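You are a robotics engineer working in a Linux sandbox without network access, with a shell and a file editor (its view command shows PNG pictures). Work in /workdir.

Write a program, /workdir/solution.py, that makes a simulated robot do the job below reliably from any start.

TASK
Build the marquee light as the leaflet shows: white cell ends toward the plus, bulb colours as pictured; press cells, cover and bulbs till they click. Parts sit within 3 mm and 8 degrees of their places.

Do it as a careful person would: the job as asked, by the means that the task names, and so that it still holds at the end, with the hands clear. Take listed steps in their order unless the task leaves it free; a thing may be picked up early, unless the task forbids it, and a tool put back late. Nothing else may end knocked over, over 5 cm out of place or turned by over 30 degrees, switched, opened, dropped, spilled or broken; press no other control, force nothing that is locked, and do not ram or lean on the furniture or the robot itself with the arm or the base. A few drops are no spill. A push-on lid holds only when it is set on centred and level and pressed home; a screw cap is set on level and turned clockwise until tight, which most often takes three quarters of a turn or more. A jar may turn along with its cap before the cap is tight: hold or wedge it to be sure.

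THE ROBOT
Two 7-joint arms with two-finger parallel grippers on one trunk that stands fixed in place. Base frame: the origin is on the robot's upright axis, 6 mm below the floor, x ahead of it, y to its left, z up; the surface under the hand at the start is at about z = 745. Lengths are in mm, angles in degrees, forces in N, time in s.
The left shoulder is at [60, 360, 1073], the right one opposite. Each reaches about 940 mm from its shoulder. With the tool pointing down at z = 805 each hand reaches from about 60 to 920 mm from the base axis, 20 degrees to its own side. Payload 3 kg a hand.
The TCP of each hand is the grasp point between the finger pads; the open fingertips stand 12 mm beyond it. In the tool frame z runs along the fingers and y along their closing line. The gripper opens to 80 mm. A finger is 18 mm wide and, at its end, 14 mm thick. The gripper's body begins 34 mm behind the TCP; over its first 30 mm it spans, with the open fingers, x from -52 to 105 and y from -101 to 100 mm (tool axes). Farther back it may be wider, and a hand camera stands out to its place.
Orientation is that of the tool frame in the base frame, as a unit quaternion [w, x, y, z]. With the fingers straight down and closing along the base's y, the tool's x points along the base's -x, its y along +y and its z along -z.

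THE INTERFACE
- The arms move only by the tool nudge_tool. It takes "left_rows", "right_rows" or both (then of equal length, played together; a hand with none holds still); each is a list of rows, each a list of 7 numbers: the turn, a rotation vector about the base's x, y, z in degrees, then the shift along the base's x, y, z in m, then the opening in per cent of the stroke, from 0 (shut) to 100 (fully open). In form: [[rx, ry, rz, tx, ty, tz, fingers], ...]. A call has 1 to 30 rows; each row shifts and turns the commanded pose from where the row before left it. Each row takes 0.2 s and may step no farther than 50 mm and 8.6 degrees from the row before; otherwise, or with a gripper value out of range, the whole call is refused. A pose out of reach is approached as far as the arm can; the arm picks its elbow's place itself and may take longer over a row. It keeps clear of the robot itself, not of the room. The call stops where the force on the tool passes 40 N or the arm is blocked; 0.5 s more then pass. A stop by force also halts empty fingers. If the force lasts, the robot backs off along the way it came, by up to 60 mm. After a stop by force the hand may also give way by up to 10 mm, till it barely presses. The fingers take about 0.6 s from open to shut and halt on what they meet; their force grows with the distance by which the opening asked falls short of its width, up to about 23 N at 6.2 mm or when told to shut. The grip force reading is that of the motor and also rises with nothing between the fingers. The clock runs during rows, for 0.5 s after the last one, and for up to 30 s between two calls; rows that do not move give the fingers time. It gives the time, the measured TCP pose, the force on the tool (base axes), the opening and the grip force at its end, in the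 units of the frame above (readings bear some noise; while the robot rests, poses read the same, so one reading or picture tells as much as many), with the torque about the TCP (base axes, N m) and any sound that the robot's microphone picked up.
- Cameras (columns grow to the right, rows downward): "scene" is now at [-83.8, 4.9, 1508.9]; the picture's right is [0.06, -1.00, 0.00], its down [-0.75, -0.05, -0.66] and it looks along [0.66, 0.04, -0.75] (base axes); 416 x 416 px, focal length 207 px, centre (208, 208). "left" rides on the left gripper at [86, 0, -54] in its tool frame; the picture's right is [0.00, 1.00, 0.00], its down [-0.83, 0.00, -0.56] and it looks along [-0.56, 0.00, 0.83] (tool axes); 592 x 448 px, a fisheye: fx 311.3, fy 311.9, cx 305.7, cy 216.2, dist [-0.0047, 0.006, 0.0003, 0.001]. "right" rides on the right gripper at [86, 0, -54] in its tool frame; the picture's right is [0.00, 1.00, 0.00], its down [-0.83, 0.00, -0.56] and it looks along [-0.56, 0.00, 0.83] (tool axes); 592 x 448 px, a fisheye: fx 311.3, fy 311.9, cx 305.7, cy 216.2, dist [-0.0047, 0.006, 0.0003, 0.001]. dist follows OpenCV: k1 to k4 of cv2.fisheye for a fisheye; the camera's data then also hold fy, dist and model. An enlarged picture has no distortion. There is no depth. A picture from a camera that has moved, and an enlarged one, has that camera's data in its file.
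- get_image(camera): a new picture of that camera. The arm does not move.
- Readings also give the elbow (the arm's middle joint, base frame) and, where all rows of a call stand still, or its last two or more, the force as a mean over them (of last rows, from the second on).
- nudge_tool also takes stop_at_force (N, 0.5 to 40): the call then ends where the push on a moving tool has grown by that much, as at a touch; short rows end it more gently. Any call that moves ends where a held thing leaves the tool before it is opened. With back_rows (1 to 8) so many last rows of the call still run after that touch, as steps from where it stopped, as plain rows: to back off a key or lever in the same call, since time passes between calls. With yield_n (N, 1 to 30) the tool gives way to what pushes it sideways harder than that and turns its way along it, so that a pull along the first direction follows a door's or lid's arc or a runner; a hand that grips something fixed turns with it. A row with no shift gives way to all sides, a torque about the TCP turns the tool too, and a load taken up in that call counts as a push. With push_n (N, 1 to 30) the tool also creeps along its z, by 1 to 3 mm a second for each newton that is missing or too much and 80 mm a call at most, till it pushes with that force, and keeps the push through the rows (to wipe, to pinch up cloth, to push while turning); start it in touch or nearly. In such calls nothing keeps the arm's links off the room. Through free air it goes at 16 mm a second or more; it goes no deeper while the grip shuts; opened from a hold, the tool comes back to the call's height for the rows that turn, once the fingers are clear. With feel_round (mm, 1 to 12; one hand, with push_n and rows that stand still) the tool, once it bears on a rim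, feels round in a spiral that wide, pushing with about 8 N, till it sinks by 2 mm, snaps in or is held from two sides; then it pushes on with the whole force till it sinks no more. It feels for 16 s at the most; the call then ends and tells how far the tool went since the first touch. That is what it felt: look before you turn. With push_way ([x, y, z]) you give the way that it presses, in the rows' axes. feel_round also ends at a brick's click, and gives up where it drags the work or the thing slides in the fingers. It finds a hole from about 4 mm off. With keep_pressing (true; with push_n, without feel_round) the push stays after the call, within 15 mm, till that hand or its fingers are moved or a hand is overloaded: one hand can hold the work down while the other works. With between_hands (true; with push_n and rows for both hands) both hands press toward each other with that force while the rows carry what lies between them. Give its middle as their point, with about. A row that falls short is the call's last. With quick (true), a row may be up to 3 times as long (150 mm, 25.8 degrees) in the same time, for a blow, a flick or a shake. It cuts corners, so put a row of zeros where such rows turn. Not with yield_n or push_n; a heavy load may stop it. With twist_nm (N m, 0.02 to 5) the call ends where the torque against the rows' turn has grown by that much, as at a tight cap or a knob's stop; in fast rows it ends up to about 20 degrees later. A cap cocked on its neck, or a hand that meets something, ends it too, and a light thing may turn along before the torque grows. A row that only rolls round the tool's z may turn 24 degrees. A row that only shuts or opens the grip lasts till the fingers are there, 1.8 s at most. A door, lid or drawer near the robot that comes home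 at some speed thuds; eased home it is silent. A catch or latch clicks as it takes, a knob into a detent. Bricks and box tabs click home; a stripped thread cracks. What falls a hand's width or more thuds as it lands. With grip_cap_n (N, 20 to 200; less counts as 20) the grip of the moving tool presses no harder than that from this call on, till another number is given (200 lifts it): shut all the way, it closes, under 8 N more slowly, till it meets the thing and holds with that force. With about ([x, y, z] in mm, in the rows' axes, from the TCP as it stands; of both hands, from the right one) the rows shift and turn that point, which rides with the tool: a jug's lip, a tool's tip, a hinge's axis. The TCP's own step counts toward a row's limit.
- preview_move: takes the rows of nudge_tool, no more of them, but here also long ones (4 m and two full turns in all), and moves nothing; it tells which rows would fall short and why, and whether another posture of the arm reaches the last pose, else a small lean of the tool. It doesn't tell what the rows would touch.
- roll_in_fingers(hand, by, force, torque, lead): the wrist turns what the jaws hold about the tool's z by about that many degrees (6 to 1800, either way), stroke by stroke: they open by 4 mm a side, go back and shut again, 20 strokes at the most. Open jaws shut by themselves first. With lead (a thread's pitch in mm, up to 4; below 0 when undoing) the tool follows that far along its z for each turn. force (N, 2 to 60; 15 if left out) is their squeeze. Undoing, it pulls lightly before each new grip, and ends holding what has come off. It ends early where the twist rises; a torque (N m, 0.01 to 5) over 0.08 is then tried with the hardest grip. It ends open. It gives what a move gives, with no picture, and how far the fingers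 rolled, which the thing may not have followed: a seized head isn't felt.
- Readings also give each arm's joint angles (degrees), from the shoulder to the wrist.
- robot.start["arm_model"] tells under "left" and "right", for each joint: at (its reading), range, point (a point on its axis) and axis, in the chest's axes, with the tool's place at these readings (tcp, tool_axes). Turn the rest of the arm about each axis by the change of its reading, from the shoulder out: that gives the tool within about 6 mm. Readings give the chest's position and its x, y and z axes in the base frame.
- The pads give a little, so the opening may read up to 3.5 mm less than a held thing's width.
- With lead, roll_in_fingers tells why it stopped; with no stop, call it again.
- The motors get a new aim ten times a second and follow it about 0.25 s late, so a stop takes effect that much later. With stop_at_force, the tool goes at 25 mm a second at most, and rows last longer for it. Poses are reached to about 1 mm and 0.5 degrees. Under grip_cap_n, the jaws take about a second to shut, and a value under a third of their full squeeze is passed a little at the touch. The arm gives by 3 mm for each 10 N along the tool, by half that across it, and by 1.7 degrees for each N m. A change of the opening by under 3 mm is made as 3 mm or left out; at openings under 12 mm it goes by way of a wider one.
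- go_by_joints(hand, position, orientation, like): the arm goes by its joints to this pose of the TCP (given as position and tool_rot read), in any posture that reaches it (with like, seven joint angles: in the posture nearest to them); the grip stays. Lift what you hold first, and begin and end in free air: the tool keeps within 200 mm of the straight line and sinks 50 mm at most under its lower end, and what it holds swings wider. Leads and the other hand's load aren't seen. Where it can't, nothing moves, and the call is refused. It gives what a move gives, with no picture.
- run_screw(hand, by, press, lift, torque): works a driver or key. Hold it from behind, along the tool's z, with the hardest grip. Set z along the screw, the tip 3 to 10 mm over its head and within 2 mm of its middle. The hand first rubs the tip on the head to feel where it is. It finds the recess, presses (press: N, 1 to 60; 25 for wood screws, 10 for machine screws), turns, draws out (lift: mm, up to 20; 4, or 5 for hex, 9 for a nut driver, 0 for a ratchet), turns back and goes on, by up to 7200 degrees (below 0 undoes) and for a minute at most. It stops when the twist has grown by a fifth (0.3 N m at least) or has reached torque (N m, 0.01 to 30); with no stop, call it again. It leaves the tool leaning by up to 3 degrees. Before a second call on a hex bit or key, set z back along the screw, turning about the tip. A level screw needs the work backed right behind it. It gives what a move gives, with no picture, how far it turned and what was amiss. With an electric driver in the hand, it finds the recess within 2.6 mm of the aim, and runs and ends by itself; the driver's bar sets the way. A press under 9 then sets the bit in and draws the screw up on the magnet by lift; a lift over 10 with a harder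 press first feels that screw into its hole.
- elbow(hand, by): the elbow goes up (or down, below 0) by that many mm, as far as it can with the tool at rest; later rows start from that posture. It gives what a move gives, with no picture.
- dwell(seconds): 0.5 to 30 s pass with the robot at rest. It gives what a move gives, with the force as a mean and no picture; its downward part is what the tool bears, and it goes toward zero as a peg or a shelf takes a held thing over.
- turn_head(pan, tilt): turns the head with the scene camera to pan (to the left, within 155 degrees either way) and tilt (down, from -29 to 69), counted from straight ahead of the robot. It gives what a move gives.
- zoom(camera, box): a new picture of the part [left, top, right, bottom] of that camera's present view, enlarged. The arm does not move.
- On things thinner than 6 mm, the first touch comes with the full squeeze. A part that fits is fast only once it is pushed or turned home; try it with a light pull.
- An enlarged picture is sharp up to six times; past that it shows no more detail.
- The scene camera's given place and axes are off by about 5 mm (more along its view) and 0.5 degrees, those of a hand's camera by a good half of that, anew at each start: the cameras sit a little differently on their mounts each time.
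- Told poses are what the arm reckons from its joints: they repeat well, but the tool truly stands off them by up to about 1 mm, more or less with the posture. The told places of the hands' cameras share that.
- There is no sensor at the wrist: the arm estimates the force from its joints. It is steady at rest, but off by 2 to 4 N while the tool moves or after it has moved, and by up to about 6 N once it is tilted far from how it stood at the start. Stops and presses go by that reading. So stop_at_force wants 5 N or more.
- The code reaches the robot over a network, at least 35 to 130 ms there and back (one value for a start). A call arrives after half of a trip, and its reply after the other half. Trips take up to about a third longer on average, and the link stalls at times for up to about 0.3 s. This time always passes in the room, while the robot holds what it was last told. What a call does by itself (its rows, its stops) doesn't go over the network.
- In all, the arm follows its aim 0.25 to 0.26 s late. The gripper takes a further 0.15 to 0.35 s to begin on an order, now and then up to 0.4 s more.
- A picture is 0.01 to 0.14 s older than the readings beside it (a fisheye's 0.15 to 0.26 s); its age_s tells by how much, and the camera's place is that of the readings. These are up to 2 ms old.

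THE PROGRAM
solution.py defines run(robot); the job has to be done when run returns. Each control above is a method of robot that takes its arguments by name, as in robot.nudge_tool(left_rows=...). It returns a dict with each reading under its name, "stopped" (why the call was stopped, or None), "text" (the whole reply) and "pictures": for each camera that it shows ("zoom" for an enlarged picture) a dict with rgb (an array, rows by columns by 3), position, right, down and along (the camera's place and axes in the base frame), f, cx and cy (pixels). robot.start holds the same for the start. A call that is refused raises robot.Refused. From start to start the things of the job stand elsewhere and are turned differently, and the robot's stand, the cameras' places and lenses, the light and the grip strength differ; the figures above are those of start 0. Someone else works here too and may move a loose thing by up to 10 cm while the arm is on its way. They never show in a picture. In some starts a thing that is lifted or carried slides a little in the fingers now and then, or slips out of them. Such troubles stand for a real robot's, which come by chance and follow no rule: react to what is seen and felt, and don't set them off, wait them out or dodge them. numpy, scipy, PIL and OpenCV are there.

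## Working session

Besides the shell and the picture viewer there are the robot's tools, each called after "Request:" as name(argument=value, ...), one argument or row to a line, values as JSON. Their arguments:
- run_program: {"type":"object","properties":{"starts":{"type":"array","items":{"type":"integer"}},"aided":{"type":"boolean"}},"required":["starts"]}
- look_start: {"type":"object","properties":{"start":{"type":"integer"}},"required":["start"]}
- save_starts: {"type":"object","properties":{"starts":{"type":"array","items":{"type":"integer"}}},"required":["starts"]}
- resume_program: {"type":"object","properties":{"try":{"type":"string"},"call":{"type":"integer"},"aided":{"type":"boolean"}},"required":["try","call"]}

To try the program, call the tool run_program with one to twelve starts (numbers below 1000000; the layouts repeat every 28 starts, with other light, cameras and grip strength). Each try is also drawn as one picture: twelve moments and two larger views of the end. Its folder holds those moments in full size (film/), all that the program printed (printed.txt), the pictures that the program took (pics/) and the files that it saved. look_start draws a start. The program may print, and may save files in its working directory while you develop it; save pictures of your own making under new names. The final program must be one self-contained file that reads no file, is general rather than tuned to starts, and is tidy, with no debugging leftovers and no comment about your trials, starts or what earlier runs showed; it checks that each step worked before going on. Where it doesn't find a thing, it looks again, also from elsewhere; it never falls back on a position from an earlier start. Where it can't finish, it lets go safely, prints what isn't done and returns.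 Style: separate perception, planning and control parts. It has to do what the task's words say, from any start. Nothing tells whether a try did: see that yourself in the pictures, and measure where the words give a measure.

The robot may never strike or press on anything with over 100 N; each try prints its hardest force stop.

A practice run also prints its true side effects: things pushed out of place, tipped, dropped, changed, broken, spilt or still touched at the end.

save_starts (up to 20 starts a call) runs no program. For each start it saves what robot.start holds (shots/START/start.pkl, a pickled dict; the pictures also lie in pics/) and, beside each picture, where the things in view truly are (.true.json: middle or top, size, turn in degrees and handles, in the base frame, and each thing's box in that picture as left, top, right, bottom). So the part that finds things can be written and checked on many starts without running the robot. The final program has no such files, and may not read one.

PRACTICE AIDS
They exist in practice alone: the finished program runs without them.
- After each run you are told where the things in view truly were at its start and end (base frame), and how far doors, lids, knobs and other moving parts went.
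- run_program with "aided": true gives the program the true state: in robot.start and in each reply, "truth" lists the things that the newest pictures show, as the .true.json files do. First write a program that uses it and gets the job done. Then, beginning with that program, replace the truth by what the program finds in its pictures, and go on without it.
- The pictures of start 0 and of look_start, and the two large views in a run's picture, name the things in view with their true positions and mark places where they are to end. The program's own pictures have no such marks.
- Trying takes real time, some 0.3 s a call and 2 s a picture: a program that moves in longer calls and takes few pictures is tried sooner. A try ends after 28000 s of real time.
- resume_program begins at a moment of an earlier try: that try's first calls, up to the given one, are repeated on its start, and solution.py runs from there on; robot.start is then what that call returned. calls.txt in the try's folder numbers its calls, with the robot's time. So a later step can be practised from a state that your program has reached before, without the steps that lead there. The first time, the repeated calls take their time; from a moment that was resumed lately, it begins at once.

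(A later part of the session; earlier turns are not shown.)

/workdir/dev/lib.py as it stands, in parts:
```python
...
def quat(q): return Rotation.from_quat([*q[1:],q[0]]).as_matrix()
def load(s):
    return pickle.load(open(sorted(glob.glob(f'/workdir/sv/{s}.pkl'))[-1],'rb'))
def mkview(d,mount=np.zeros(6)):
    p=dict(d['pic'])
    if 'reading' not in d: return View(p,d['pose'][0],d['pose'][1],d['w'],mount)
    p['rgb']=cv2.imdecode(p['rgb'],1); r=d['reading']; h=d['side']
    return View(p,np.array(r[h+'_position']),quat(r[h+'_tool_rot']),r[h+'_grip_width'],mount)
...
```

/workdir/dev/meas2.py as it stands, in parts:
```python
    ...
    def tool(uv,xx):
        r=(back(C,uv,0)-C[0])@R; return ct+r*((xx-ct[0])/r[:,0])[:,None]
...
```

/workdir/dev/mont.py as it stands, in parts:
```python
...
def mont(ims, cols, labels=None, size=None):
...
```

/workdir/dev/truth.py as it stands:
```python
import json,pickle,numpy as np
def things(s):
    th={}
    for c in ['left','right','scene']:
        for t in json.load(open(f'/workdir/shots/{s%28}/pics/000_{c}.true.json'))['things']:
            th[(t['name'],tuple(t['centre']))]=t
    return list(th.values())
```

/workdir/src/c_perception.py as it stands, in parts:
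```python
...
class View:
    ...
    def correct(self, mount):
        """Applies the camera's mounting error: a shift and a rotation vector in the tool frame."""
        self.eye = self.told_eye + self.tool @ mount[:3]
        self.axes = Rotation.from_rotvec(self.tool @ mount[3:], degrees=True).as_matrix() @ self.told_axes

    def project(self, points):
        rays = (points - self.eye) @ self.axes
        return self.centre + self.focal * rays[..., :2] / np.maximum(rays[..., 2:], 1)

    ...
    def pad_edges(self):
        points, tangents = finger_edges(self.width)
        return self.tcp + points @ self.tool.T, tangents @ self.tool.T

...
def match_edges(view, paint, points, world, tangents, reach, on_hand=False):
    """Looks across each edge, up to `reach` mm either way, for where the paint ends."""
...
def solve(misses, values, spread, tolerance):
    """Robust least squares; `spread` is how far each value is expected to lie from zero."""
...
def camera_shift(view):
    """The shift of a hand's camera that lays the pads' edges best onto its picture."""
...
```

```bash
cd /workdir && cat src/d_kinematics.py dev/e11.py dev/lib.py dev/ed.py dev/t4.py
```

```text
# ======================================================================================
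# Planning: what an arm can reach
# ======================================================================================

class Kinematics:
    """Predicts the postures that an arm takes on its way, for many paths at once."""

    TURN_LEVER = 300.
    UPRIGHT_JOINTS = np.array([1., 1., 0., 1., 0., 1., 1.])

    def __init__(self, start, side):
        model = start['arm_model'][side]
        chest, chest_axes = np.array(start['chest position']), np.array(start['chest axes'])
        self.zero = np.array(model['at'])
        self.limits = np.array(model['range'])
        self.pivots = np.array(model['point']) @ chest_axes + chest
        self.hinges = unit(np.array(model['axis']) @ chest_axes)
        self.tcp = np.array(model['tcp']) @ chest_axes + chest
        self.tool = (np.array(model['tool_axes']) @ chest_axes).T
        self.shoulder = self.pivots[0, :2]
        self.sense = np.sign(self.hinges[0, 2])

    def distance(self, pose):
        return length(pose[..., :2] - self.shoulder)

    def azimuth(self, pose):
        return heading(pose[..., :2] - self.shoulder)

    def within(self, pose, near, far):
        """The pose, moved along its line from the shoulder into a range of distances."""
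        pose = np.array(pose, float)
        radius = np.clip(self.distance(pose), near, far)
        pose[..., :2] = self.shoulder + radius[..., None] * direction(self.azimuth(pose))
        return pose

    def unwound(self, pose):
        """The same pose, with its yaw counted as the wrist has to turn to it."""
        pose = np.array(pose, float)
        middle = self.azimuth(pose) - self.sense * self.limits[6].mean()
        pose[..., YAW] = middle + wrap(pose[..., YAW] - middle)
        return pose

    def forward(self, joints):
        turn = np.tile(np.eye(3), (len(joints), 1, 1))
        shift = np.zeros((len(joints), 3))
        pivots, hinges = [], []
        for pivot, hinge, angle in zip(self.pivots, self.hinges, (joints - self.zero).T):
            pivots.append(turn @ pivot + shift)
            hinges.append(turn @ hinge)
            turn = turn @ Rotation.from_rotvec(np.outer(angle, hinge), degrees=True).as_matrix()
            shift = pivots[-1] - turn @ pivot
        return turn @ self.tcp + shift, turn @ self.tool, np.stack(pivots, 1), np.stack(hinges, 1)

    def step(self, joints, poses, free=1.):
        """One least-motion step toward the poses; also gives the error before it."""
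        tcp, tool, pivots, hinges = self.forward(joints)
        spin = np.cross(tool, tool_axes(poses), axis=1).sum(2) / 2
        error = np.hstack([poses[:, :3] - tcp, self.TURN_LEVER * spin])
        effect = np.dstack([np.cross(hinges, tcp[:, None] - pivots), self.TURN_LEVER * hinges])
        effect = np.swapaxes(effect, 1, 2) * free
        pull = np.linalg.solve(effect @ np.swapaxes(effect, 1, 2) + 100 * np.eye(6), error[..., None])
        change = np.degrees((effect * pull).sum(1))
        return joints + np.clip(change, -30, 30), length(error)

    def upright(self, poses):
        """The postures with the elbow on top, for poses with the fingers straight down."""
        joints = np.tile([0., 15., 0., 120., 0., 45., 0.], (len(poses), 1))
        joints[:, 0] = self.sense * self.azimuth(poses)
        joints[:, 6] = self.sense * (self.azimuth(poses) - poses[:, YAW])
        for _ in range(4):
            joints, _ = self.step(joints, poses, self.UPRIGHT_JOINTS)
        return joints

    def follow(self, path):
        """Least joint margin along each path (negative if out of reach), and the last posture."""
        joints = self.upright(path[0])
        margin = self.margin(joints)
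        for start, end in zip(path, path[1:]):
            steps = 2 + int(np.abs(end - start)[:, PITCH].max() / 6)
            for share in [*np.linspace(0, 1, steps + 1)[1:], 1, 1]:
                joints, error = self.step(joints, start + share * (end - start))
                margin = np.minimum(margin, self.margin(joints))
            margin[error > 1] = -1
        return margin, joints

    def margin(self, joints):
        return np.minimum(joints - self.limits[:, 0], self.limits[:, 1] - joints).min(1)

import pickle,sys
def run(robot):
    sys.stdout=open('log.txt','w'); np.set_printoptions(precision=1,suppress=True,linewidth=150)
    S=[robot.start]; K={h:Kinematics(robot.start,h) for h in('left','right')}; aim={h:np.r_[S[0][h+'_position'],0,0] for h in K}; data=[]; op={h:100 for h in K}
    def go(h,*ps):
        P=[aim[h]]
        for p in ps:
            d=p-P[-1]; n=int(np.ceil(max(length(d[:3])/45,length(d[3:])/8,1))); P+=list(P[-1]+np.outer(np.arange(1,n+1)/n,d))
        P+=[P[-1]]*2
        rows=[[*Rotation.from_matrix(axes(b)@axes(a).T).as_rotvec(degrees=True),*((b-a)[:3]/1000),op[h]] for a,b in zip(P,P[1:])]
        for i in range(0,len(rows),30): S[0]=robot.nudge_tool(**{h+'_rows':np.array(rows[i:i+30]).tolist()})
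        aim[h]=P[-1]; e=length(S[0][h+'_position']-aim[h][:3])
        if e>2 or S[0]['stopped']: print('short',h,aim[h],e,S[0]['stopped']); aim[h]=np.r_[S[0][h+'_position'],aim[h][3:]]
    def shot(tag,h,box):
        r=robot.zoom(camera=h,box=[int(b) for b in box]); p=dict(r['pictures']['zoom']); p['rgb']=cv2.imencode('.png',p['rgb'])[1]
        data.append(dict(tag=tag,side=h,pic=p,reading={k:v for k,v in S[0].items() if k.startswith(h)}))
    pan=S[0]['head pan, tilt'][0]
    park={h:np.r_[K[h].shoulder+420*direction(pan-40*K[h].sense),1000,pan-40*K[h].sense,0] for h in K}
    for h in K: go(h,park[h])
    c=robot.get_image(camera='scene')['pictures']['scene']; im=c['rgb']+8.; a,b=np.log(im[...,0]/im[...,1]),np.log(im[...,2]/im[...,1])
    n,l,st,ce=cv2.connectedComponentsWithStats(((b>.25)&(b>a)&(a>.1)).astype(np.uint8)); u,v=ce[1+st[1:,4].argmax()]
    r=c['along']+c['right']*(u-c['cx'])/c['f']+c['down']*(v-c['cy'])/c['f']; B=c['position']+r*(757-c['position'][2])/r[2]; print(B)
    def vantage(h,t,height,turn=0,far=600):
        eye=K[h].within(np.r_[t[:2],t[2]+height],280,far); yaw=K[h].azimuth(t)+turn
        pose=np.r_[eye,yaw,20.3-np.degrees(np.arctan2((t-eye)[:2]@direction(yaw),height))]
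        pose[:3]-=tool_axes(pose)@[86,0,-54]; return pose
    def box(h,t,rad):
        R=tool_axes(aim[h]); d=((t-aim[h][:3])@R-[86,0,-54])@np.array([[0,1,0],[-.826,0,-.5637],[-.5637,0,.826]]).T; c=robot.start['pictures'][h]
        uv=np.array([c['cx'],c['cy']])+c['f']*np.arccos(unit(d)[2])*unit(d[:2]); s=c['f']*np.arctan(rad/length(d)); uv=np.clip(uv,s,[592-s,448-s]); return [*(uv-s),*(uv+s)]
    T=[np.r_[B[:2]+s*direction(pan+90)+f*direction(pan),750] for s,f in ((450,-130),(450,130),(150,130),(150,-130),(-450,-130),(-450,130),(-150,130),(-150,-130))]
    for h in ('right','left'):
        for t in T:
            if min(K,key=lambda k:K[k].distance(t))==h:
                go(h,vantage(h,t,470)); shot('survey',h,box(h,t,230))
        for turn,height,far in ((0,340,620),(70*K[h].sense,330,560),(-60*K[h].sense,300,560)):
            go(h,vantage(h,B,height,turn,far)); shot('board',h,box(h,B,170))
            if turn==0: shot('fingers',h,[136,108,476,448])
        tr=[t for t in robot.start['truth'] if 'board' not in t['name'] and min(K,key=lambda k:K[k].distance(np.array(t['centre'])))==h]
        tr.sort(key=lambda t:'cell' not in t['name'])
        for t in tr[:4]:
            t=np.array(t['centre']); go(h,vantage(h,t,260,0,680)); shot('look',h,box(h,t,125))
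        go(h,park[h]); shot('fingers',h,[136,108,476,448])
    pickle.dump(dict(data=data,truth=robot.start['truth'],start={k:v for k,v in robot.start.items() if k not in('pictures','truth')}),open('data.pkl','wb')); sys.stdout.flush()
import sys,pickle,glob,time
sys.path.insert(0,'/workdir/dev')
exec(''.join(open(f).read() for f in sorted(glob.glob('/workdir/src/[a-z]_*.py'))))
from mont import mont
np.set_printoptions(precision=2,suppress=True,linewidth=170)
def quat(q): return Rotation.from_quat([*q[1:],q[0]]).as_matrix()
def load(s):
    return pickle.load(open(sorted(glob.glob(f'/workdir/sv/{s}.pkl'))[-1],'rb'))
def mkview(d,mount=np.zeros(6)):
    p=dict(d['pic'])
    if 'reading' not in d: return View(p,d['pose'][0],d['pose'][1],d['w'],mount)
    p['rgb']=cv2.imdecode(p['rgb'],1); r=d['reading']; h=d['side']
    return View(p,np.array(r[h+'_position']),quat(r[h+'_tool_rot']),r[h+'_grip_width'],mount)
def draw(view,items,mask=False,k=1,crop=None):
    im=np.ascontiguousarray(view.rgb[...,::-1])
    if mask: im[~view.clear]=im[~view.clear]//2+np.uint8([60,0,0])
    im=cv2.resize(im,None,fx=k,fy=k,interpolation=cv2.INTER_CUBIC); U=[]
    for kind,pose in items:
        P=[p for s in kind.edges for _,p,_ in s.edges(to_local(pose,view.eye))] or [at_height(resample(rectangle(*b[2:4],centre=b[:2]),2)[0],b[4]) for b in kind.blocks]
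        uv=(view.project(to_world(pose,np.vstack(P)))+.5)*k-.5; U.append(uv)
        for u in np.clip(uv,-9999,9999): cv2.circle(im,tuple(np.int32(u*16).tolist()),14,(0,255,0),-1,cv2.LINE_AA,4)
    if crop:
        U=np.vstack(U); c=(U.min(0)+U.max(0))/2; s=int(np.ptp(U,axis=0).max()*1.15); im=cv2.resize(cv2.getRectSubPix(im,(s,s),tuple(c.tolist())),(crop,crop),interpolation=cv2.INTER_AREA)
    return im
import re,glob
def sub(mod,old,new,count=1):
    f=glob.glob(f'/workdir/src/{mod}_*.py')[0]; s=open(f).read()
    assert s.count(old)>=1 and (count==0 or s.count(old)==count),(mod,s.count(old),old[:70]); open(f,'w').write(s.replace(old,new))
def put(mod,text):
    """replace the def/class whose header starts `text`"""
    f=glob.glob(f'/workdir/src/{mod}_*.py')[0]; s=open(f).read(); text=text.strip('\n')
    ind,head=re.match(r'( *)((?:def|class) \w+)',text).groups()
    ms=list(re.finditer(r'^'+ind+head+r'\b.*\n(?:(?:'+ind+r' .*)?\n)*',s,re.M)); assert len(ms)==1,(head,len(ms)); m=ms[0]
    tail=len(m.group())-len(m.group().rstrip('\n')); open(f,'w').write(s[:m.start()]+text+'\n'*tail+s[m.end():])
from lib import *
from truth import things as true_things
def build(s,verbose=True):
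    L=load(s); D=L['data']; t0=time.time(); T=L['truth']; B=np.array(T[0]['centre']); M={}; P={}; extra={}
    for h in ('left','right'):
        V=[mkview(d) for d in D[::-1] if d['side']==h and d['tag'] in('board','fingers')]
        pose,_=next(TopView(V[-1:],B[:2]-230,B[:2]+230,761).sightings(BOARD)); pose[2]-=16
        M[h],P[h]=calibrate(V,pose); extra[h]=np.r_[calibrate([mkview(d) for d in D[::-1] if d['side']==h and d['tag'] in('board','fingers','look')],pose,.001)[0]-M[h]]
        if verbose>1: print(h,M[h],P[h],measure(BOARD.edges,P[h],V[1:],(1,1,1,1,.01),(1,))[1],extra[h])
    W=World(P['left']); V=[mkview(d,M[d['side']]) for d in D if d['tag']=='survey']; t1=time.time()
    top=W.take_in(V,B[:2]-[420,750],B[:2]+[450,750]); W.map_room(top)
    err=[]
    for t in T[1:]:
        n=t['name'].replace('globe ','').replace('gold ','').replace('light ',''); c=[x for x in W.things if x.kind.name==n]
        if not c: err.append(n+' none'); continue
        off={'numeral one':(-11,0,6),'numeral five':(8,22,6)}.get(n,(6.5,0,0) if 'bulb' in n else (0,0,0))
        x=min(c,key=lambda x:length(x.pose[:2]-t['centre'][:2])); e=to_world(x.pose,np.array([off]))[0]-t['centre']; dy=wrap(x.pose[3]-t['yaw'])
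        if abs(e).max()>3.5 or abs(dy)>8 and 'bulb' not in n: err.append(f"{n} {t['centre']} {e.round(0)} {dy:.0f} tilt {t['tilt']}")
    cnt={k.name:len(W.loose(k)) for k in PARTS+[RACK,CRADLE] if len(W.loose(k))!=k.count}
    if verbose: print(s,'z %.1f %.1f'%tuple(P[h][2]-B[2]+15 for h in P),cnt,err,'min %.2f %.2f'%(min(t.score for t in W.things if t.kind in PARTS),min(t.support for t in W.things if t.kind in PARTS)),[round(t.score,2) for t in W.things if t.kind in(RACK,CRADLE)],'%.1fs'%(time.time()-t1))
    im=np.ascontiguousarray(top.rgb[...,::-1]); im[W.room==0]=im[W.room==0]//2+np.uint8([0,0,100])
    for t in W.things:
        for _,o,_ in t.kind.patches: cv2.polylines(im,[top.cells(to_world(t.pose*[1,1,1,1,0],at_height(o,0)))],True,(0,255,0))
        cv2.polylines(im,[top.cells(to_world(t.pose,np.array([[0,0,0],[24,0,0]])))],False,(255,0,0))
    cv2.imwrite(f'../sv/{s}.png',im.transpose(1,0,2)[::-1,::-1])
    pickle.dump(dict(M=M,things=[(t.kind.name,t.pose) for t in W.things],room=W.room.astype(np.float32),origin=W.room_origin,area=W.area,start=L['start'],extra=extra),open(f'../sv/w{s}.pk','wb'))
if __name__=='__main__':
    for s in sys.argv[2:]: build(int(s),int(sys.argv[1]))
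```

View /workdir/v/a.png

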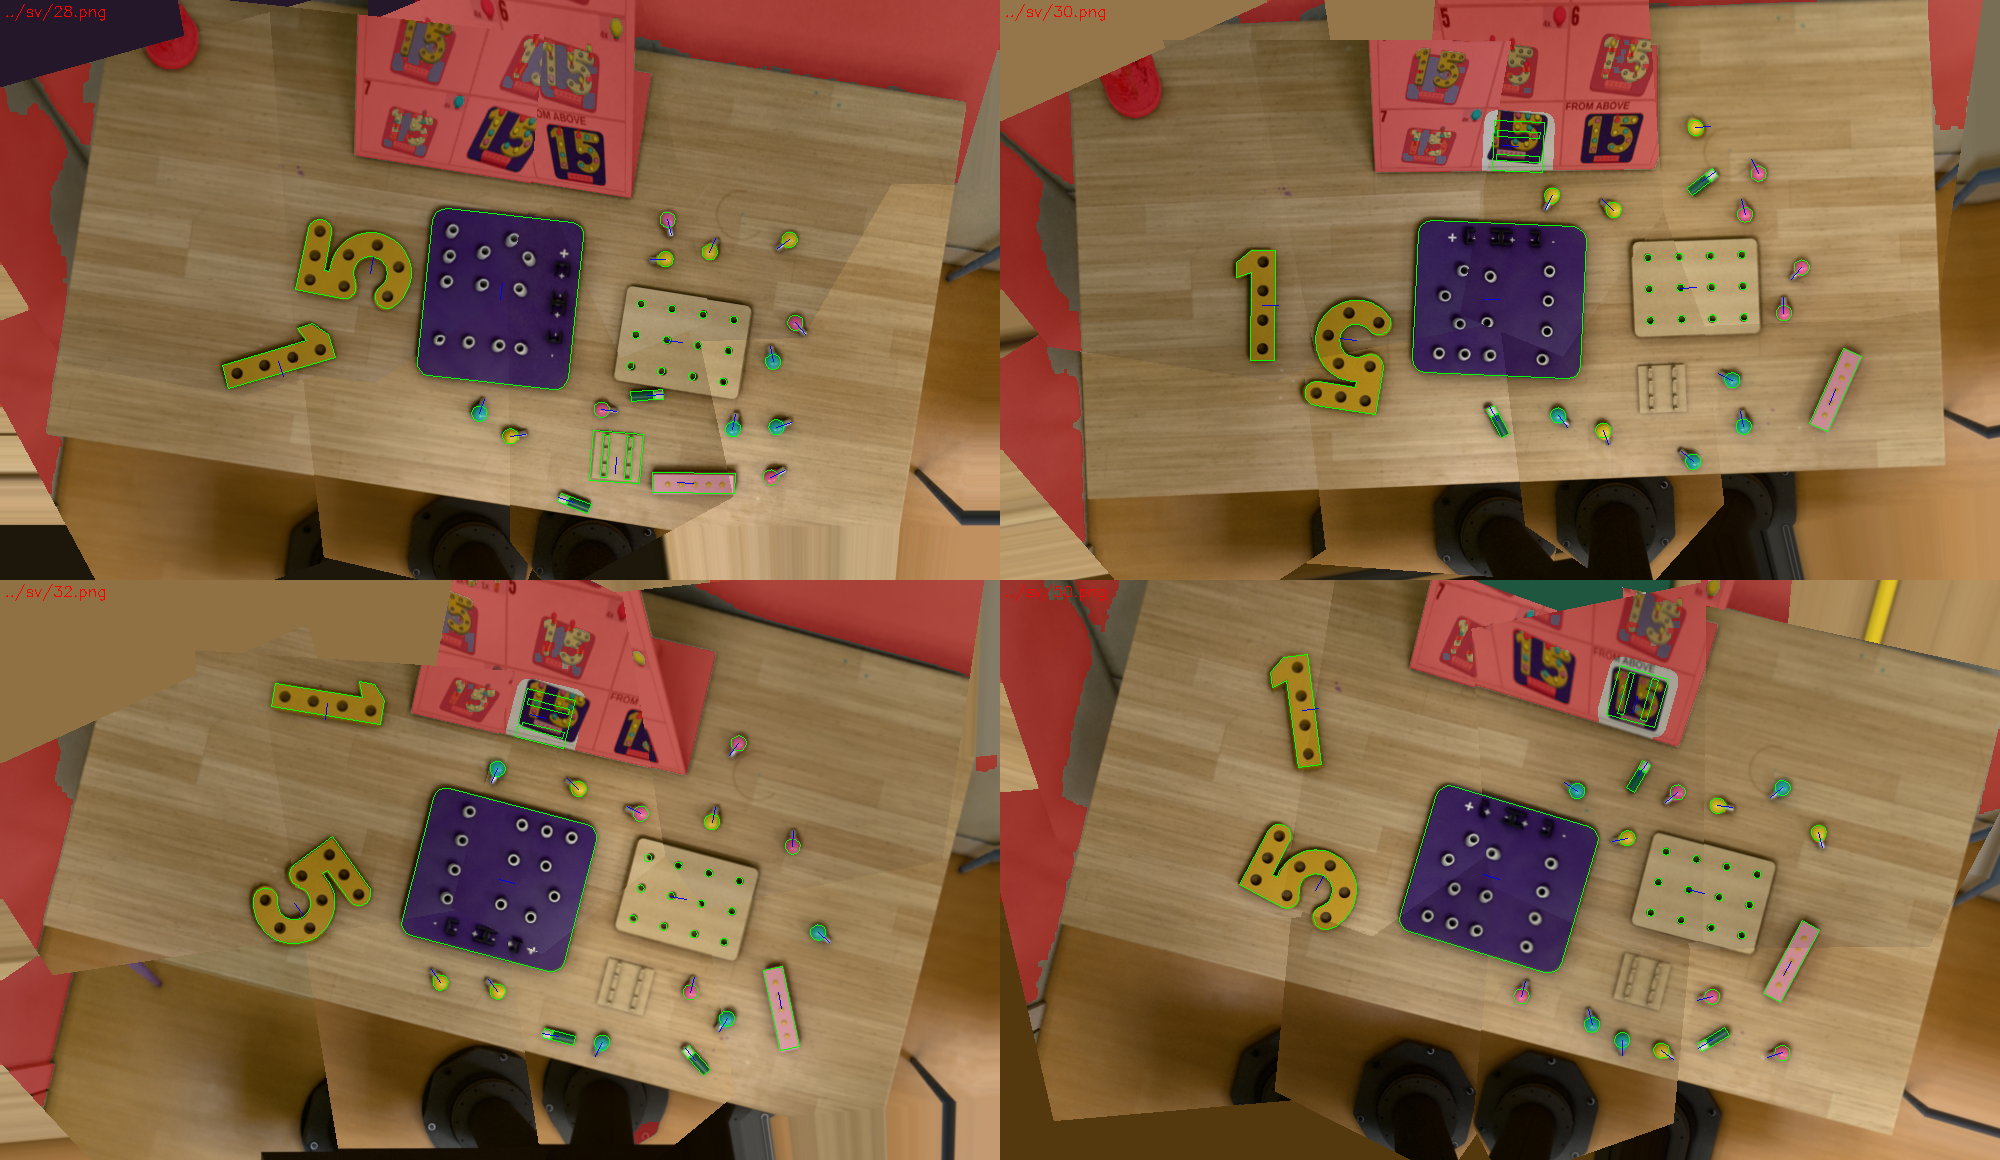

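```bash
cd /workdir/dev && cat truth.py mont.py last.sh && python3 t4.py 2 28 30 32 50
```

```text
import json,pickle,numpy as np
def things(s):
    th={}
    for c in ['left','right','scene']:
        for t in json.load(open(f'/workdir/shots/{s%28}/pics/000_{c}.true.json'))['things']:
            th[(t['name'],tuple(t['centre']))]=t
    return list(th.values())
import sys, cv2, numpy as np
def mont(ims, cols, labels=None, size=None):
    if size: ims=[cv2.resize(i,size,interpolation=cv2.INTER_AREA) for i in ims]
    h=max(i.shape[0] for i in ims); w=max(i.shape[1] for i in ims)
    rows=(len(ims)+cols-1)//cols
    out=np.zeros((rows*h,cols*w,3),np.uint8)
    for k,i in enumerate(ims):
        if i.ndim==2: i=np.dstack([i]*3)
        i=np.ascontiguousarray(i).copy()
        if labels: cv2.putText(i,str(labels[k]),(4,16),0,0.5,(0,0,255),1)
        out[k//cols*h:k//cols*h+i.shape[0],k%cols*w:k%cols*w+i.shape[1]]=i
    return out
if __name__=='__main__':
    out=sys.argv[1]; cols=int(sys.argv[2]); fs=sys.argv[3:]
    cv2.imwrite(out,mont([cv2.imread(f) for f in fs],cols,[f[-22:] for f in fs]))
#!/bin/bash
# usage: last.sh cols scale
cd /workdir; d=$(ls -d runs/* | tail -1); echo $d; cat $d/log.txt
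python3 dev/mont.py v/a.png ${1:-4} $d/pics/*zoom*.png; python3 -c "
import cv2;i=cv2.imread('v/a.png');cv2.imwrite('v/a.png',cv2.resize(i,None,fx=${2:-.6},fy=${2:-.6},interpolation=cv2.INTER_AREA))"
left [-1.06 -1.53  0.43  0.16  0.17  0.18] [729.34  96.41 741.99 353.62   0.  ] 0.9912461380020597 [-0.16 -0.29 -0.87 -0.04  0.05  0.04]
right [ 1.91  1.65 -3.21  0.27 -0.22  0.06] [729.2   97.24 742.7  353.51   0.  ] 0.9899497487437185 [-0.31 -0.14  0.21 -0.01  0.05  0.02]
28 z -1.0 -0.3 {} [] min 0.67 0.84 [0.79, 0.33] 6.8s
left [-2.    2.18  0.46  0.07  0.41 -0.28] [648.5  193.02 743.66  87.58   0.  ] 0.99 [ 0.44  0.93  0.82  0.1  -0.11  0.24]
right [-2.44 -0.47  5.36  0.22  0.19  0.06] [648.63 193.65 741.8   87.26   0.  ] 0.9765784114052953 [ 0.51  0.69 -0.28  0.07 -0.07 -0.07]
30 z -0.3 -2.2 {} ['yellow bulb [913.0, -99.0, 753.0] [-6. -8. -0.] -81 tilt 74'] min 0.66 0.72 [0.86, 0.32] 6.6s
left [-3.65 -0.32  6.56  0.21  0.2  -0.44] [595.37 144.48 733.64 255.42   0.  ] 0.9553264604810997 [ 2.39  1.07 -7.39  0.06  0.06  0.32]
right [-0.2  -0.56  5.77 -0.08  0.06  0.13] [596.22 144.31 734.32 255.14   0.  ] 0.9900842835894893 [ 0.56 -0.18 -1.03 -0.05 -0.08  0.15]
32 z -1.4 -0.7 {} [] min 0.63 0.75 [0.76, 0.28] 6.6s
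left [-1.62 -1.22  5.7   0.06  0.05 -0.05] [677.43 -61.28 745.56  73.21   0.  ] 0.9881013967925505 [ 0.53  0.09 -3.08  0.04 -0.05 -0.08]
right [-0.86 -1.7   2.85  0.26 -0.18  0.25] [677.55 -61.49 745.7   73.03   0.  ] 0.9825462012320328 [-0.38 -0.56 -1.11 -0.07  0.1  -0.05]
50 z -0.4 -0.3 {} [] min 0.61 0.77 [0.87, 0.29] 6.8s
```

```bash
cd /workdir/dev && cat > t6.py <<'E'
from lib import *
ims=[];lab=[]
for s,h in ((32,'left'),(50,'left'),(30,'right'),(28,'right')):
    L=load(s); M=pickle.load(open(f'../sv/w{s}.pk','rb'))['M'][h]
    for d in [d for d in L['data'] if d['side']==h and d['tag']=='fingers'][1:]:
        v=mkview(d,M); im=np.ascontiguousarray(v.rgb[...,::-1]); im=np.uint8(255*(im/255.)**.6)
        p,_=v.pad_edges(); uv=v.project(p); k=6
        for half in (uv[:40],uv[40:]):
            c=np.int32(half.mean(0)); cr=cv2.resize(cv2.getRectSubPix(im,(81,81),tuple(map(float,c))),None,fx=k,fy=k,interpolation=cv2.INTER_CUBIC)
            for u in (half-c+40.5)*k-.5: cv2.circle(cr,tuple(np.int32(u).tolist()),1,(0,255,0),-1)
            ims.append(cr); lab.append(f'{s} {h} {v.width}')
cv2.imwrite('../v/a.png',mont(ims,4,lab))
E
python3 t6.py
```

```text
(no output)
```

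View /workdir/v/a.png

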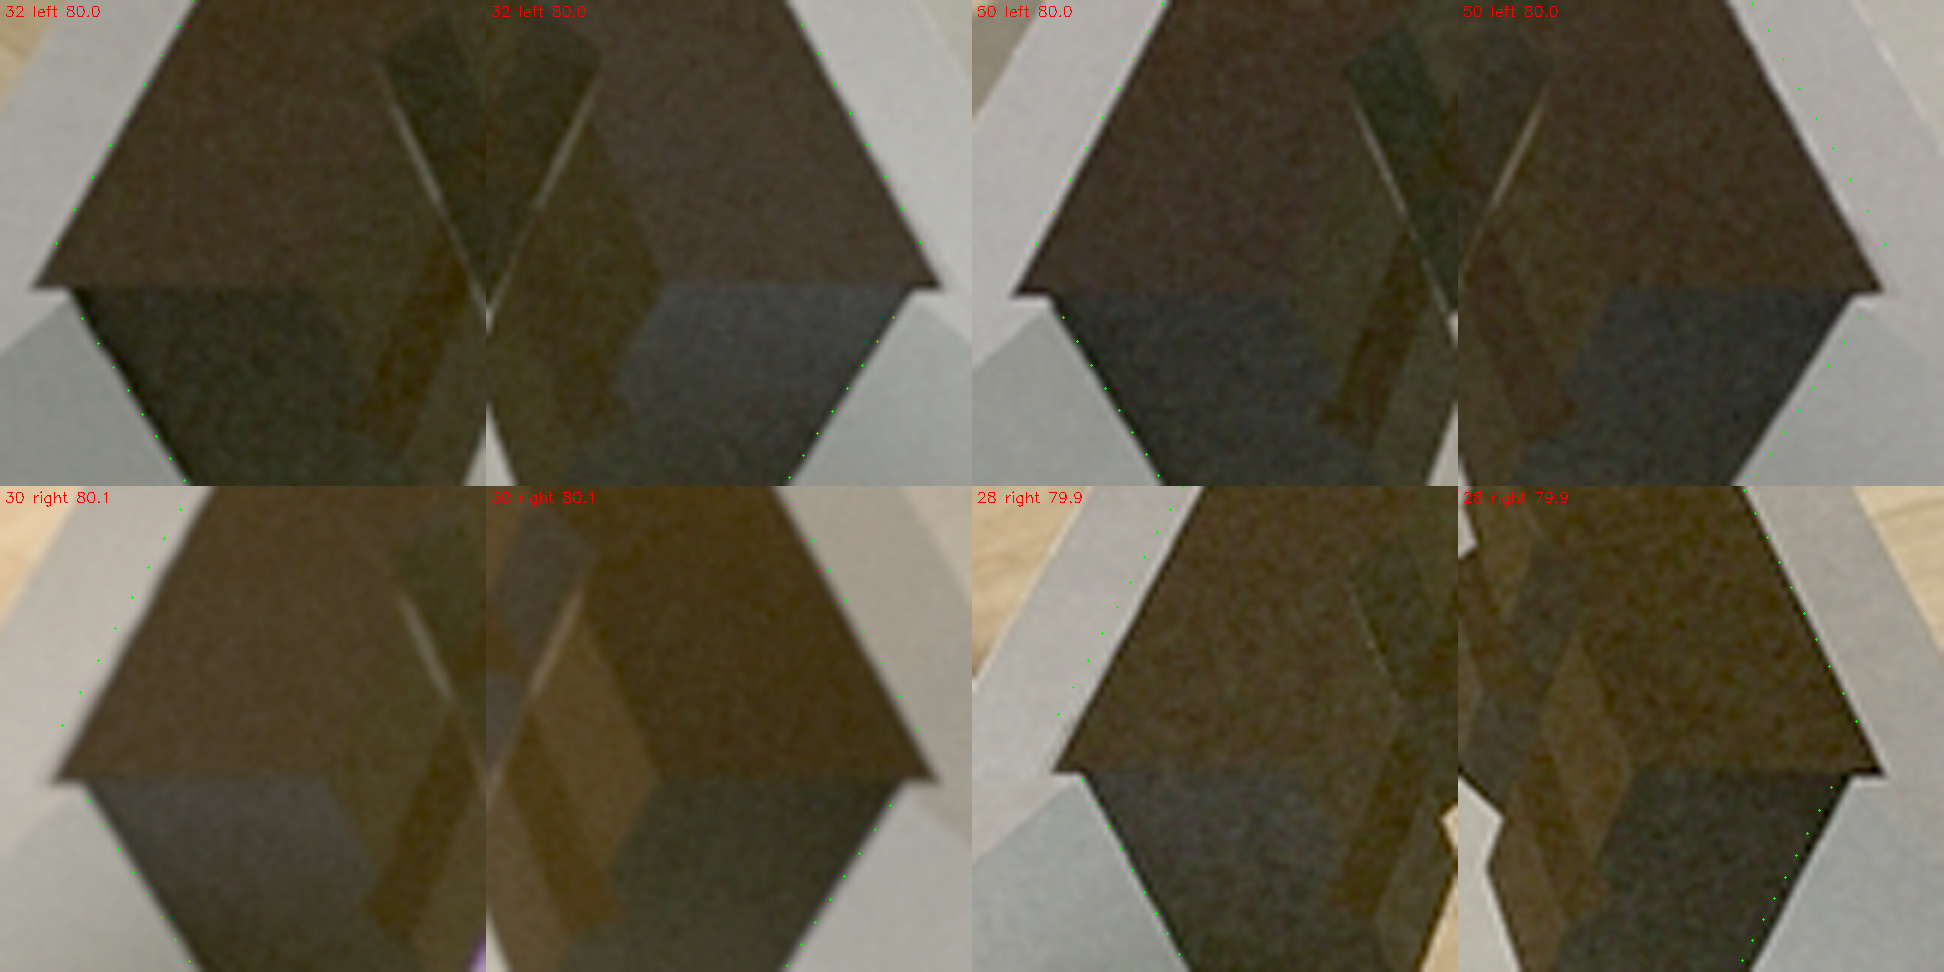

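```bash
cd /workdir/dev && sed -i 's/k=6/k=3/; s/(81,81)/(161,161)/; s/40\.5/80.5/' t6.py && python3 t6.py
```

```text
(no output)
```

View /workdir/v/a.png

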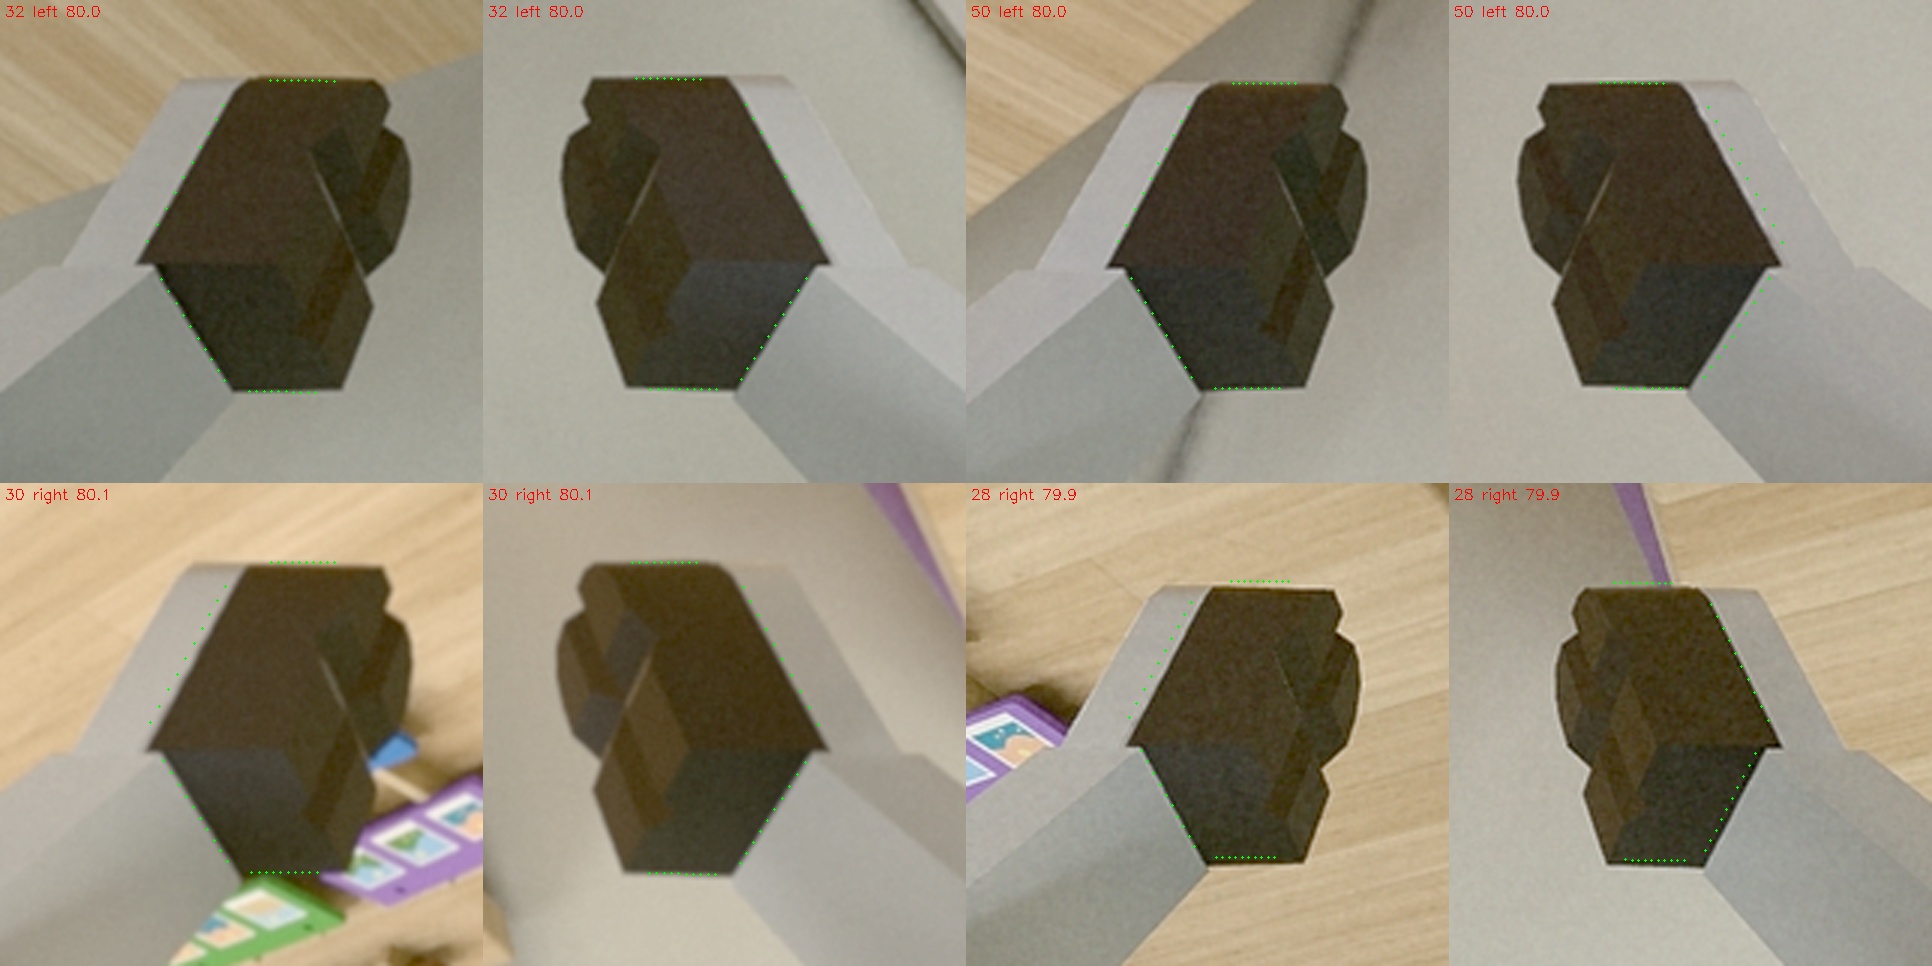

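```bash
cd /workdir/dev && cat > t7.py <<'E'
from lib import *
for s in (28,30,32,50):
  L=load(s)
  for h in ('left','right'):
    M=pickle.load(open(f'../sv/w{s}.pk','rb'))['M'][h]
    print(s,h,'M',M)
    for d in [d for d in L['data'] if d['side']==h and d['tag']=='fingers']:
        v=mkview(d); told=(v.told_eye-v.tcp)@v.tool; c=np.r_[camera_shift(v),0,0,0,0]; c0=c.copy()
        def misses(x):
            v.correct(x[:6]); return m.misses(m.points)-x[6]
        for reach in (2,1.5,1,.6):
            v.correct(c[:6]); p,t=v.pad_edges(); m=match_edges(v,'bright',p,p,t,reach,on_hand=True); c=solve(misses,c,np.array([4,4,4,.3,.3,.3,.2]),max(.05,reach/10))
        print('   told',told,Rotation.from_matrix(v.tool.T@v.told_axes).as_rotvec(degrees=True),'shift',c0[:3],'fit',c,'rms %.2f n %d'%(misses(c).std(),len(m.points)))
print({k:v for k,v in d['pic'].items() if k!='rgb'},d['reading'])
E
python3 t7.py
```

```text
28 left M [-1.06 -1.53  0.43  0.16  0.17  0.18]
   told [ 86.95   0.32 -55.18] [-26.78 -26.87  87.05] shift [-1.26 -2.    0.96] fit [-0.7  -2.21  0.6   0.   -0.04 -0.09 -0.09] rms 0.09 n 80
   told [ 86.49   0.14 -55.22] [-26.71 -26.77  87.12] shift [ 0.42 -2.    0.28] fit [-0.35 -2.    0.56  0.05 -0.08 -0.11 -0.09] rms 0.07 n 80
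28 right M [ 1.91  1.65 -3.21  0.27 -0.22  0.06]
   told [ 86.37   0.14 -53.53] [-26.78 -26.72  87.01] shift [ 2.11  1.   -4.  ] fit [ 2.01  1.43 -3.56  0.16 -0.09  0.   -0.1 ] rms 0.06 n 80
   told [ 86.07   0.66 -53.6 ] [-26.82 -26.89  86.99] shift [ 2.95  0.5  -3.44] fit [ 2.47  1.06 -3.33  0.15 -0.07  0.03 -0.09] rms 0.05 n 80
30 left M [-2.    2.18  0.46  0.07  0.41 -0.28]
   told [ 86.89   0.16 -54.89] [-26.68 -26.67  87.14] shift [-1.26  2.5   0.96] fit [-1.36  2.13  0.93 -0.04 -0.07 -0.25 -0.17] rms 0.09 n 79
   told [ 86.59   0.36 -54.9 ] [-26.79 -26.67  87.19] shift [-1.26  2.    0.96] fit [-0.99  2.05  1.01  0.05 -0.08 -0.23 -0.17] rms 0.07 n 80
30 right M [-2.44 -0.47  5.36  0.22  0.19  0.06]
   told [ 86.81   0.27 -53.74] [-26.81 -26.71  87.24] shift [-2.12 -0.99  5.81] fit [-2.26 -0.61  5.51  0.23  0.04 -0.03 -0.11] rms 0.12 n 79
   told [ 86.14   0.33 -53.59] [-26.67 -26.76  87.12] shift [-1.71 -1.01  6.09] fit [-1.32 -1.18  5.21 -0.09  0.03 -0.09 -0.22] rms 0.10 n 71
32 left M [-3.65 -0.32  6.56  0.21  0.2  -0.44]
   told [ 86.56   0.2  -55.05] [-26.88 -26.68  87.11] shift [-3.39  0.02  6.77] fit [-3.27  0.32  6.81  0.36  0.05 -0.09 -0.01] rms 0.14 n 79
   told [ 86.89   0.1  -54.71] [-26.98 -26.84  87.1 ] shift [-3.41  0.51  6.76] fit [-3.37  0.4   6.58  0.34  0.06 -0.13 -0.09] rms 0.12 n 80
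32 right M [-0.2  -0.56  5.77 -0.08  0.06  0.13]
   told [ 86.92   0.24 -53.49] [-26.88 -26.9   87.03] shift [ 0.35 -1.    5.69] fit [ 0.2  -0.27  5.32 -0.02  0.13  0.19 -0.14] rms 0.13 n 80
   told [ 86.58   0.58 -53.62] [-26.84 -26.77  87.06] shift [ 0.36 -1.5   5.69] fit [ 0.4  -0.75  5.33 -0.02  0.11  0.14 -0.13] rms 0.13 n 80
50 left M [-1.62 -1.22  5.7   0.06  0.05 -0.05]
   told [ 86.86   0.18 -55.04] [-26.86 -26.79  87.02] shift [-1.73 -1.5   6.09] fit [-1.01 -1.42  5.36  0.04  0.08 -0.05 -0.17] rms 0.12 n 80
   told [ 86.49  -0.25 -54.58] [-26.84 -26.89  87.03] shift [-0.47 -1.    5.13] fit [-0.55 -0.97  4.91 -0.02  0.1  -0.09 -0.19] rms 0.12 n 80
50 right M [-0.86 -1.7   2.85  0.26 -0.18  0.25]
   told [ 86.49   0.11 -53.79] [-26.78 -26.76  87.07] shift [-0.02 -2.5   1.8 ] fit [-0.91 -1.85  2.29  0.24  0.01  0.14 -0.06] rms 0.10 n 77
   told [ 86.38   0.16 -53.93] [-26.77 -26.8   86.99] shift [-1.28 -2.5   2.76] fit [-0.75 -1.92  2.49  0.21 -0.01  0.2  -0.06] rms 0.08 n 80
{'position': array([ 294.1, -596.9, 1053.5]), 'right': array([0.72, 0.69, 0.01]), 'down': array([ 0.57, -0.6 ,  0.56]), 'along': array([ 0.39, -0.4 , -0.83]), 'f': 379.7, 'cx': 295.1, 'cy': 171.3, 'age_s': 0.242} {'right_position': [354.1, -658.8, 999.3], 'right_tool_rot': [0.0, 0.391, 0.92, 0.004], 'right_force': [0.5, 0.3, -0.5], 'right_mean force': [-0.23, -0.11, -0.26], 'right_moment': [0.23, 0.07, -0.22], 'right_grip_width': 80.0, 'right_gripper_force': 0.0, 'right_joint angles': [-30.5, -17.0, -15.1, 147.9, -5.3, 48.8, 4.5], 'right_elbow': [35.1, -370.1, 1398.0], "right joints allow a turn about the tool's z of": [120.0, -250.0]}
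```

```bash
cd /workdir/dev && cat > t8.py <<'E'
from lib import *
for s in range(0,28,4):
    S=pickle.load(open(f'../shots/{s}/start.pkl','rb')); o=[]
    for h in ('left','right'):
        p=S['pictures'][h]; R=quat(S[h+'_tool_rot']); A=np.array([p[n] for n in('right','down','along')]).T
        o+=[(p['position']-np.array(S[h+'_position']))@R,Rotation.from_matrix(R.T@A).as_rotvec(degrees=True)]
    print(s,*o)
print({k:(v.tolist() if hasattr(v,'tolist') else v) for k,v in p.items() if k!='rgb'})
for s in (28,32):
  L=load(s)
  for h in ('left','right'):
    T=np.array([np.r_[(v.told_eye-v.tcp)@v.tool,Rotation.from_matrix(v.tool.T@v.told_axes).as_rotvec(degrees=True)] for v in [mkview(d) for d in L['data'] if d['side']==h]]); print(s,h,T.mean(0),T.std(0))
print({k:(v.tolist() if hasattr(v,'tolist') else v) for k,v in L['data'][0]['pic'].items() if k!='rgb'})
E
python3 t8.py; ls ../runs/ | tail -3; d=$(ls -d ../runs/* | tail -1); head -5 $d/calls.txt | cut -c1-300; ls $d/pics | head -8; cat $d/pics/$(ls $d/pics | grep zoom.json | head -1) | tr -d ' \n' | cut -c1-700
```

```text
0 [ 86.7   0.3 -54.7] [-26.84 -26.89  87.01] [ 86.6   0.4 -53.8] [-26.86 -26.89  87.03]
4 [ 87.    0.5 -54.9] [-26.9  -26.81  87.14] [ 86.6   0.4 -53.9] [-26.91 -26.82  87.12]
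8 [ 86.61   0.16 -54.93] [-26.83 -26.88  87.01] [ 86.81   0.27 -53.53] [-26.88 -26.82  87.15]
12 [ 86.51  -0.07 -54.73] [-26.8  -26.89  87.  ] [ 86.7   0.  -53.7] [-26.8  -26.85  87.08]
16 [ 86.49   0.05 -55.37] [-26.73 -26.92  86.98] [ 86.6   0.1 -53.9] [-26.79 -26.96  87.02]
20 [ 86.8    0.36 -55.  ] [-26.88 -26.83  87.13] [ 86.61   0.07 -53.93] [-26.93 -26.82  86.97]
24 [ 86.7   0.2 -54.9] [-26.77 -26.84  87.  ] [ 86.81   0.37 -53.72] [-26.75 -26.87  86.95]
{'position': [429.8, -297.8, 1134.4], 'right': [0.0024, 1.0, 0.0021], 'down': [0.8279, -0.0032, 0.561], 'along': [0.561, 0.0005, -0.8279], 'f': 311.3, 'cx': 305.7, 'cy': 216.2, 'fy': 311.9, 'dist': [-0.0047, 0.006, 0.0003, 0.001], 'model': 'fisheye', 'age_s': 0.206}
28 left [ 86.76   0.33 -54.95 -26.77 -26.85  87.04] [0.15 0.13 0.2  0.06 0.06 0.04]
28 right [ 86.46   0.28 -53.82 -26.77 -26.82  87.05] [0.3  0.24 0.21 0.05 0.06 0.05]
32 left [ 86.66   0.32 -55.04 -26.82 -26.74  87.11] [0.2  0.15 0.16 0.07 0.07 0.06]
32 right [ 86.74   0.39 -53.76 -26.84 -26.78  87.08] [0.16 0.13 0.17 0.04 0.06 0.07]
{'position': [509.2, -320.7, 1220.5], 'right': [-0.0906, 0.9959, -0.0004], 'down': [0.967, 0.0881, 0.2391], 'along': [0.2381, 0.0213, -0.9711], 'f': 494.8, 'cx': 296.2, 'cy': 463.6, 'age_s': 0.244}
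015_start30
015_start32
015_start50
1 4.0 s nudge_tool
2 6.2 s nudge_tool
3 6.3 s get_image
4 8.8 s nudge_tool
5 8.9 s zoom
000_left.json
000_left.png
000_right.json
000_right.png
000_scene.json
000_scene.png
004_scene.json
004_scene.png
{"position":[503.6,-490.0,1219.0],"right":[0.2766,0.961,0.0015],"down":[0.9314,-0.2684,0.2457],"along":[0.2366,-0.0666,-0.9693],"f":494.8,"cx":296.2,"cy":463.6,"age_s":0.215}
```

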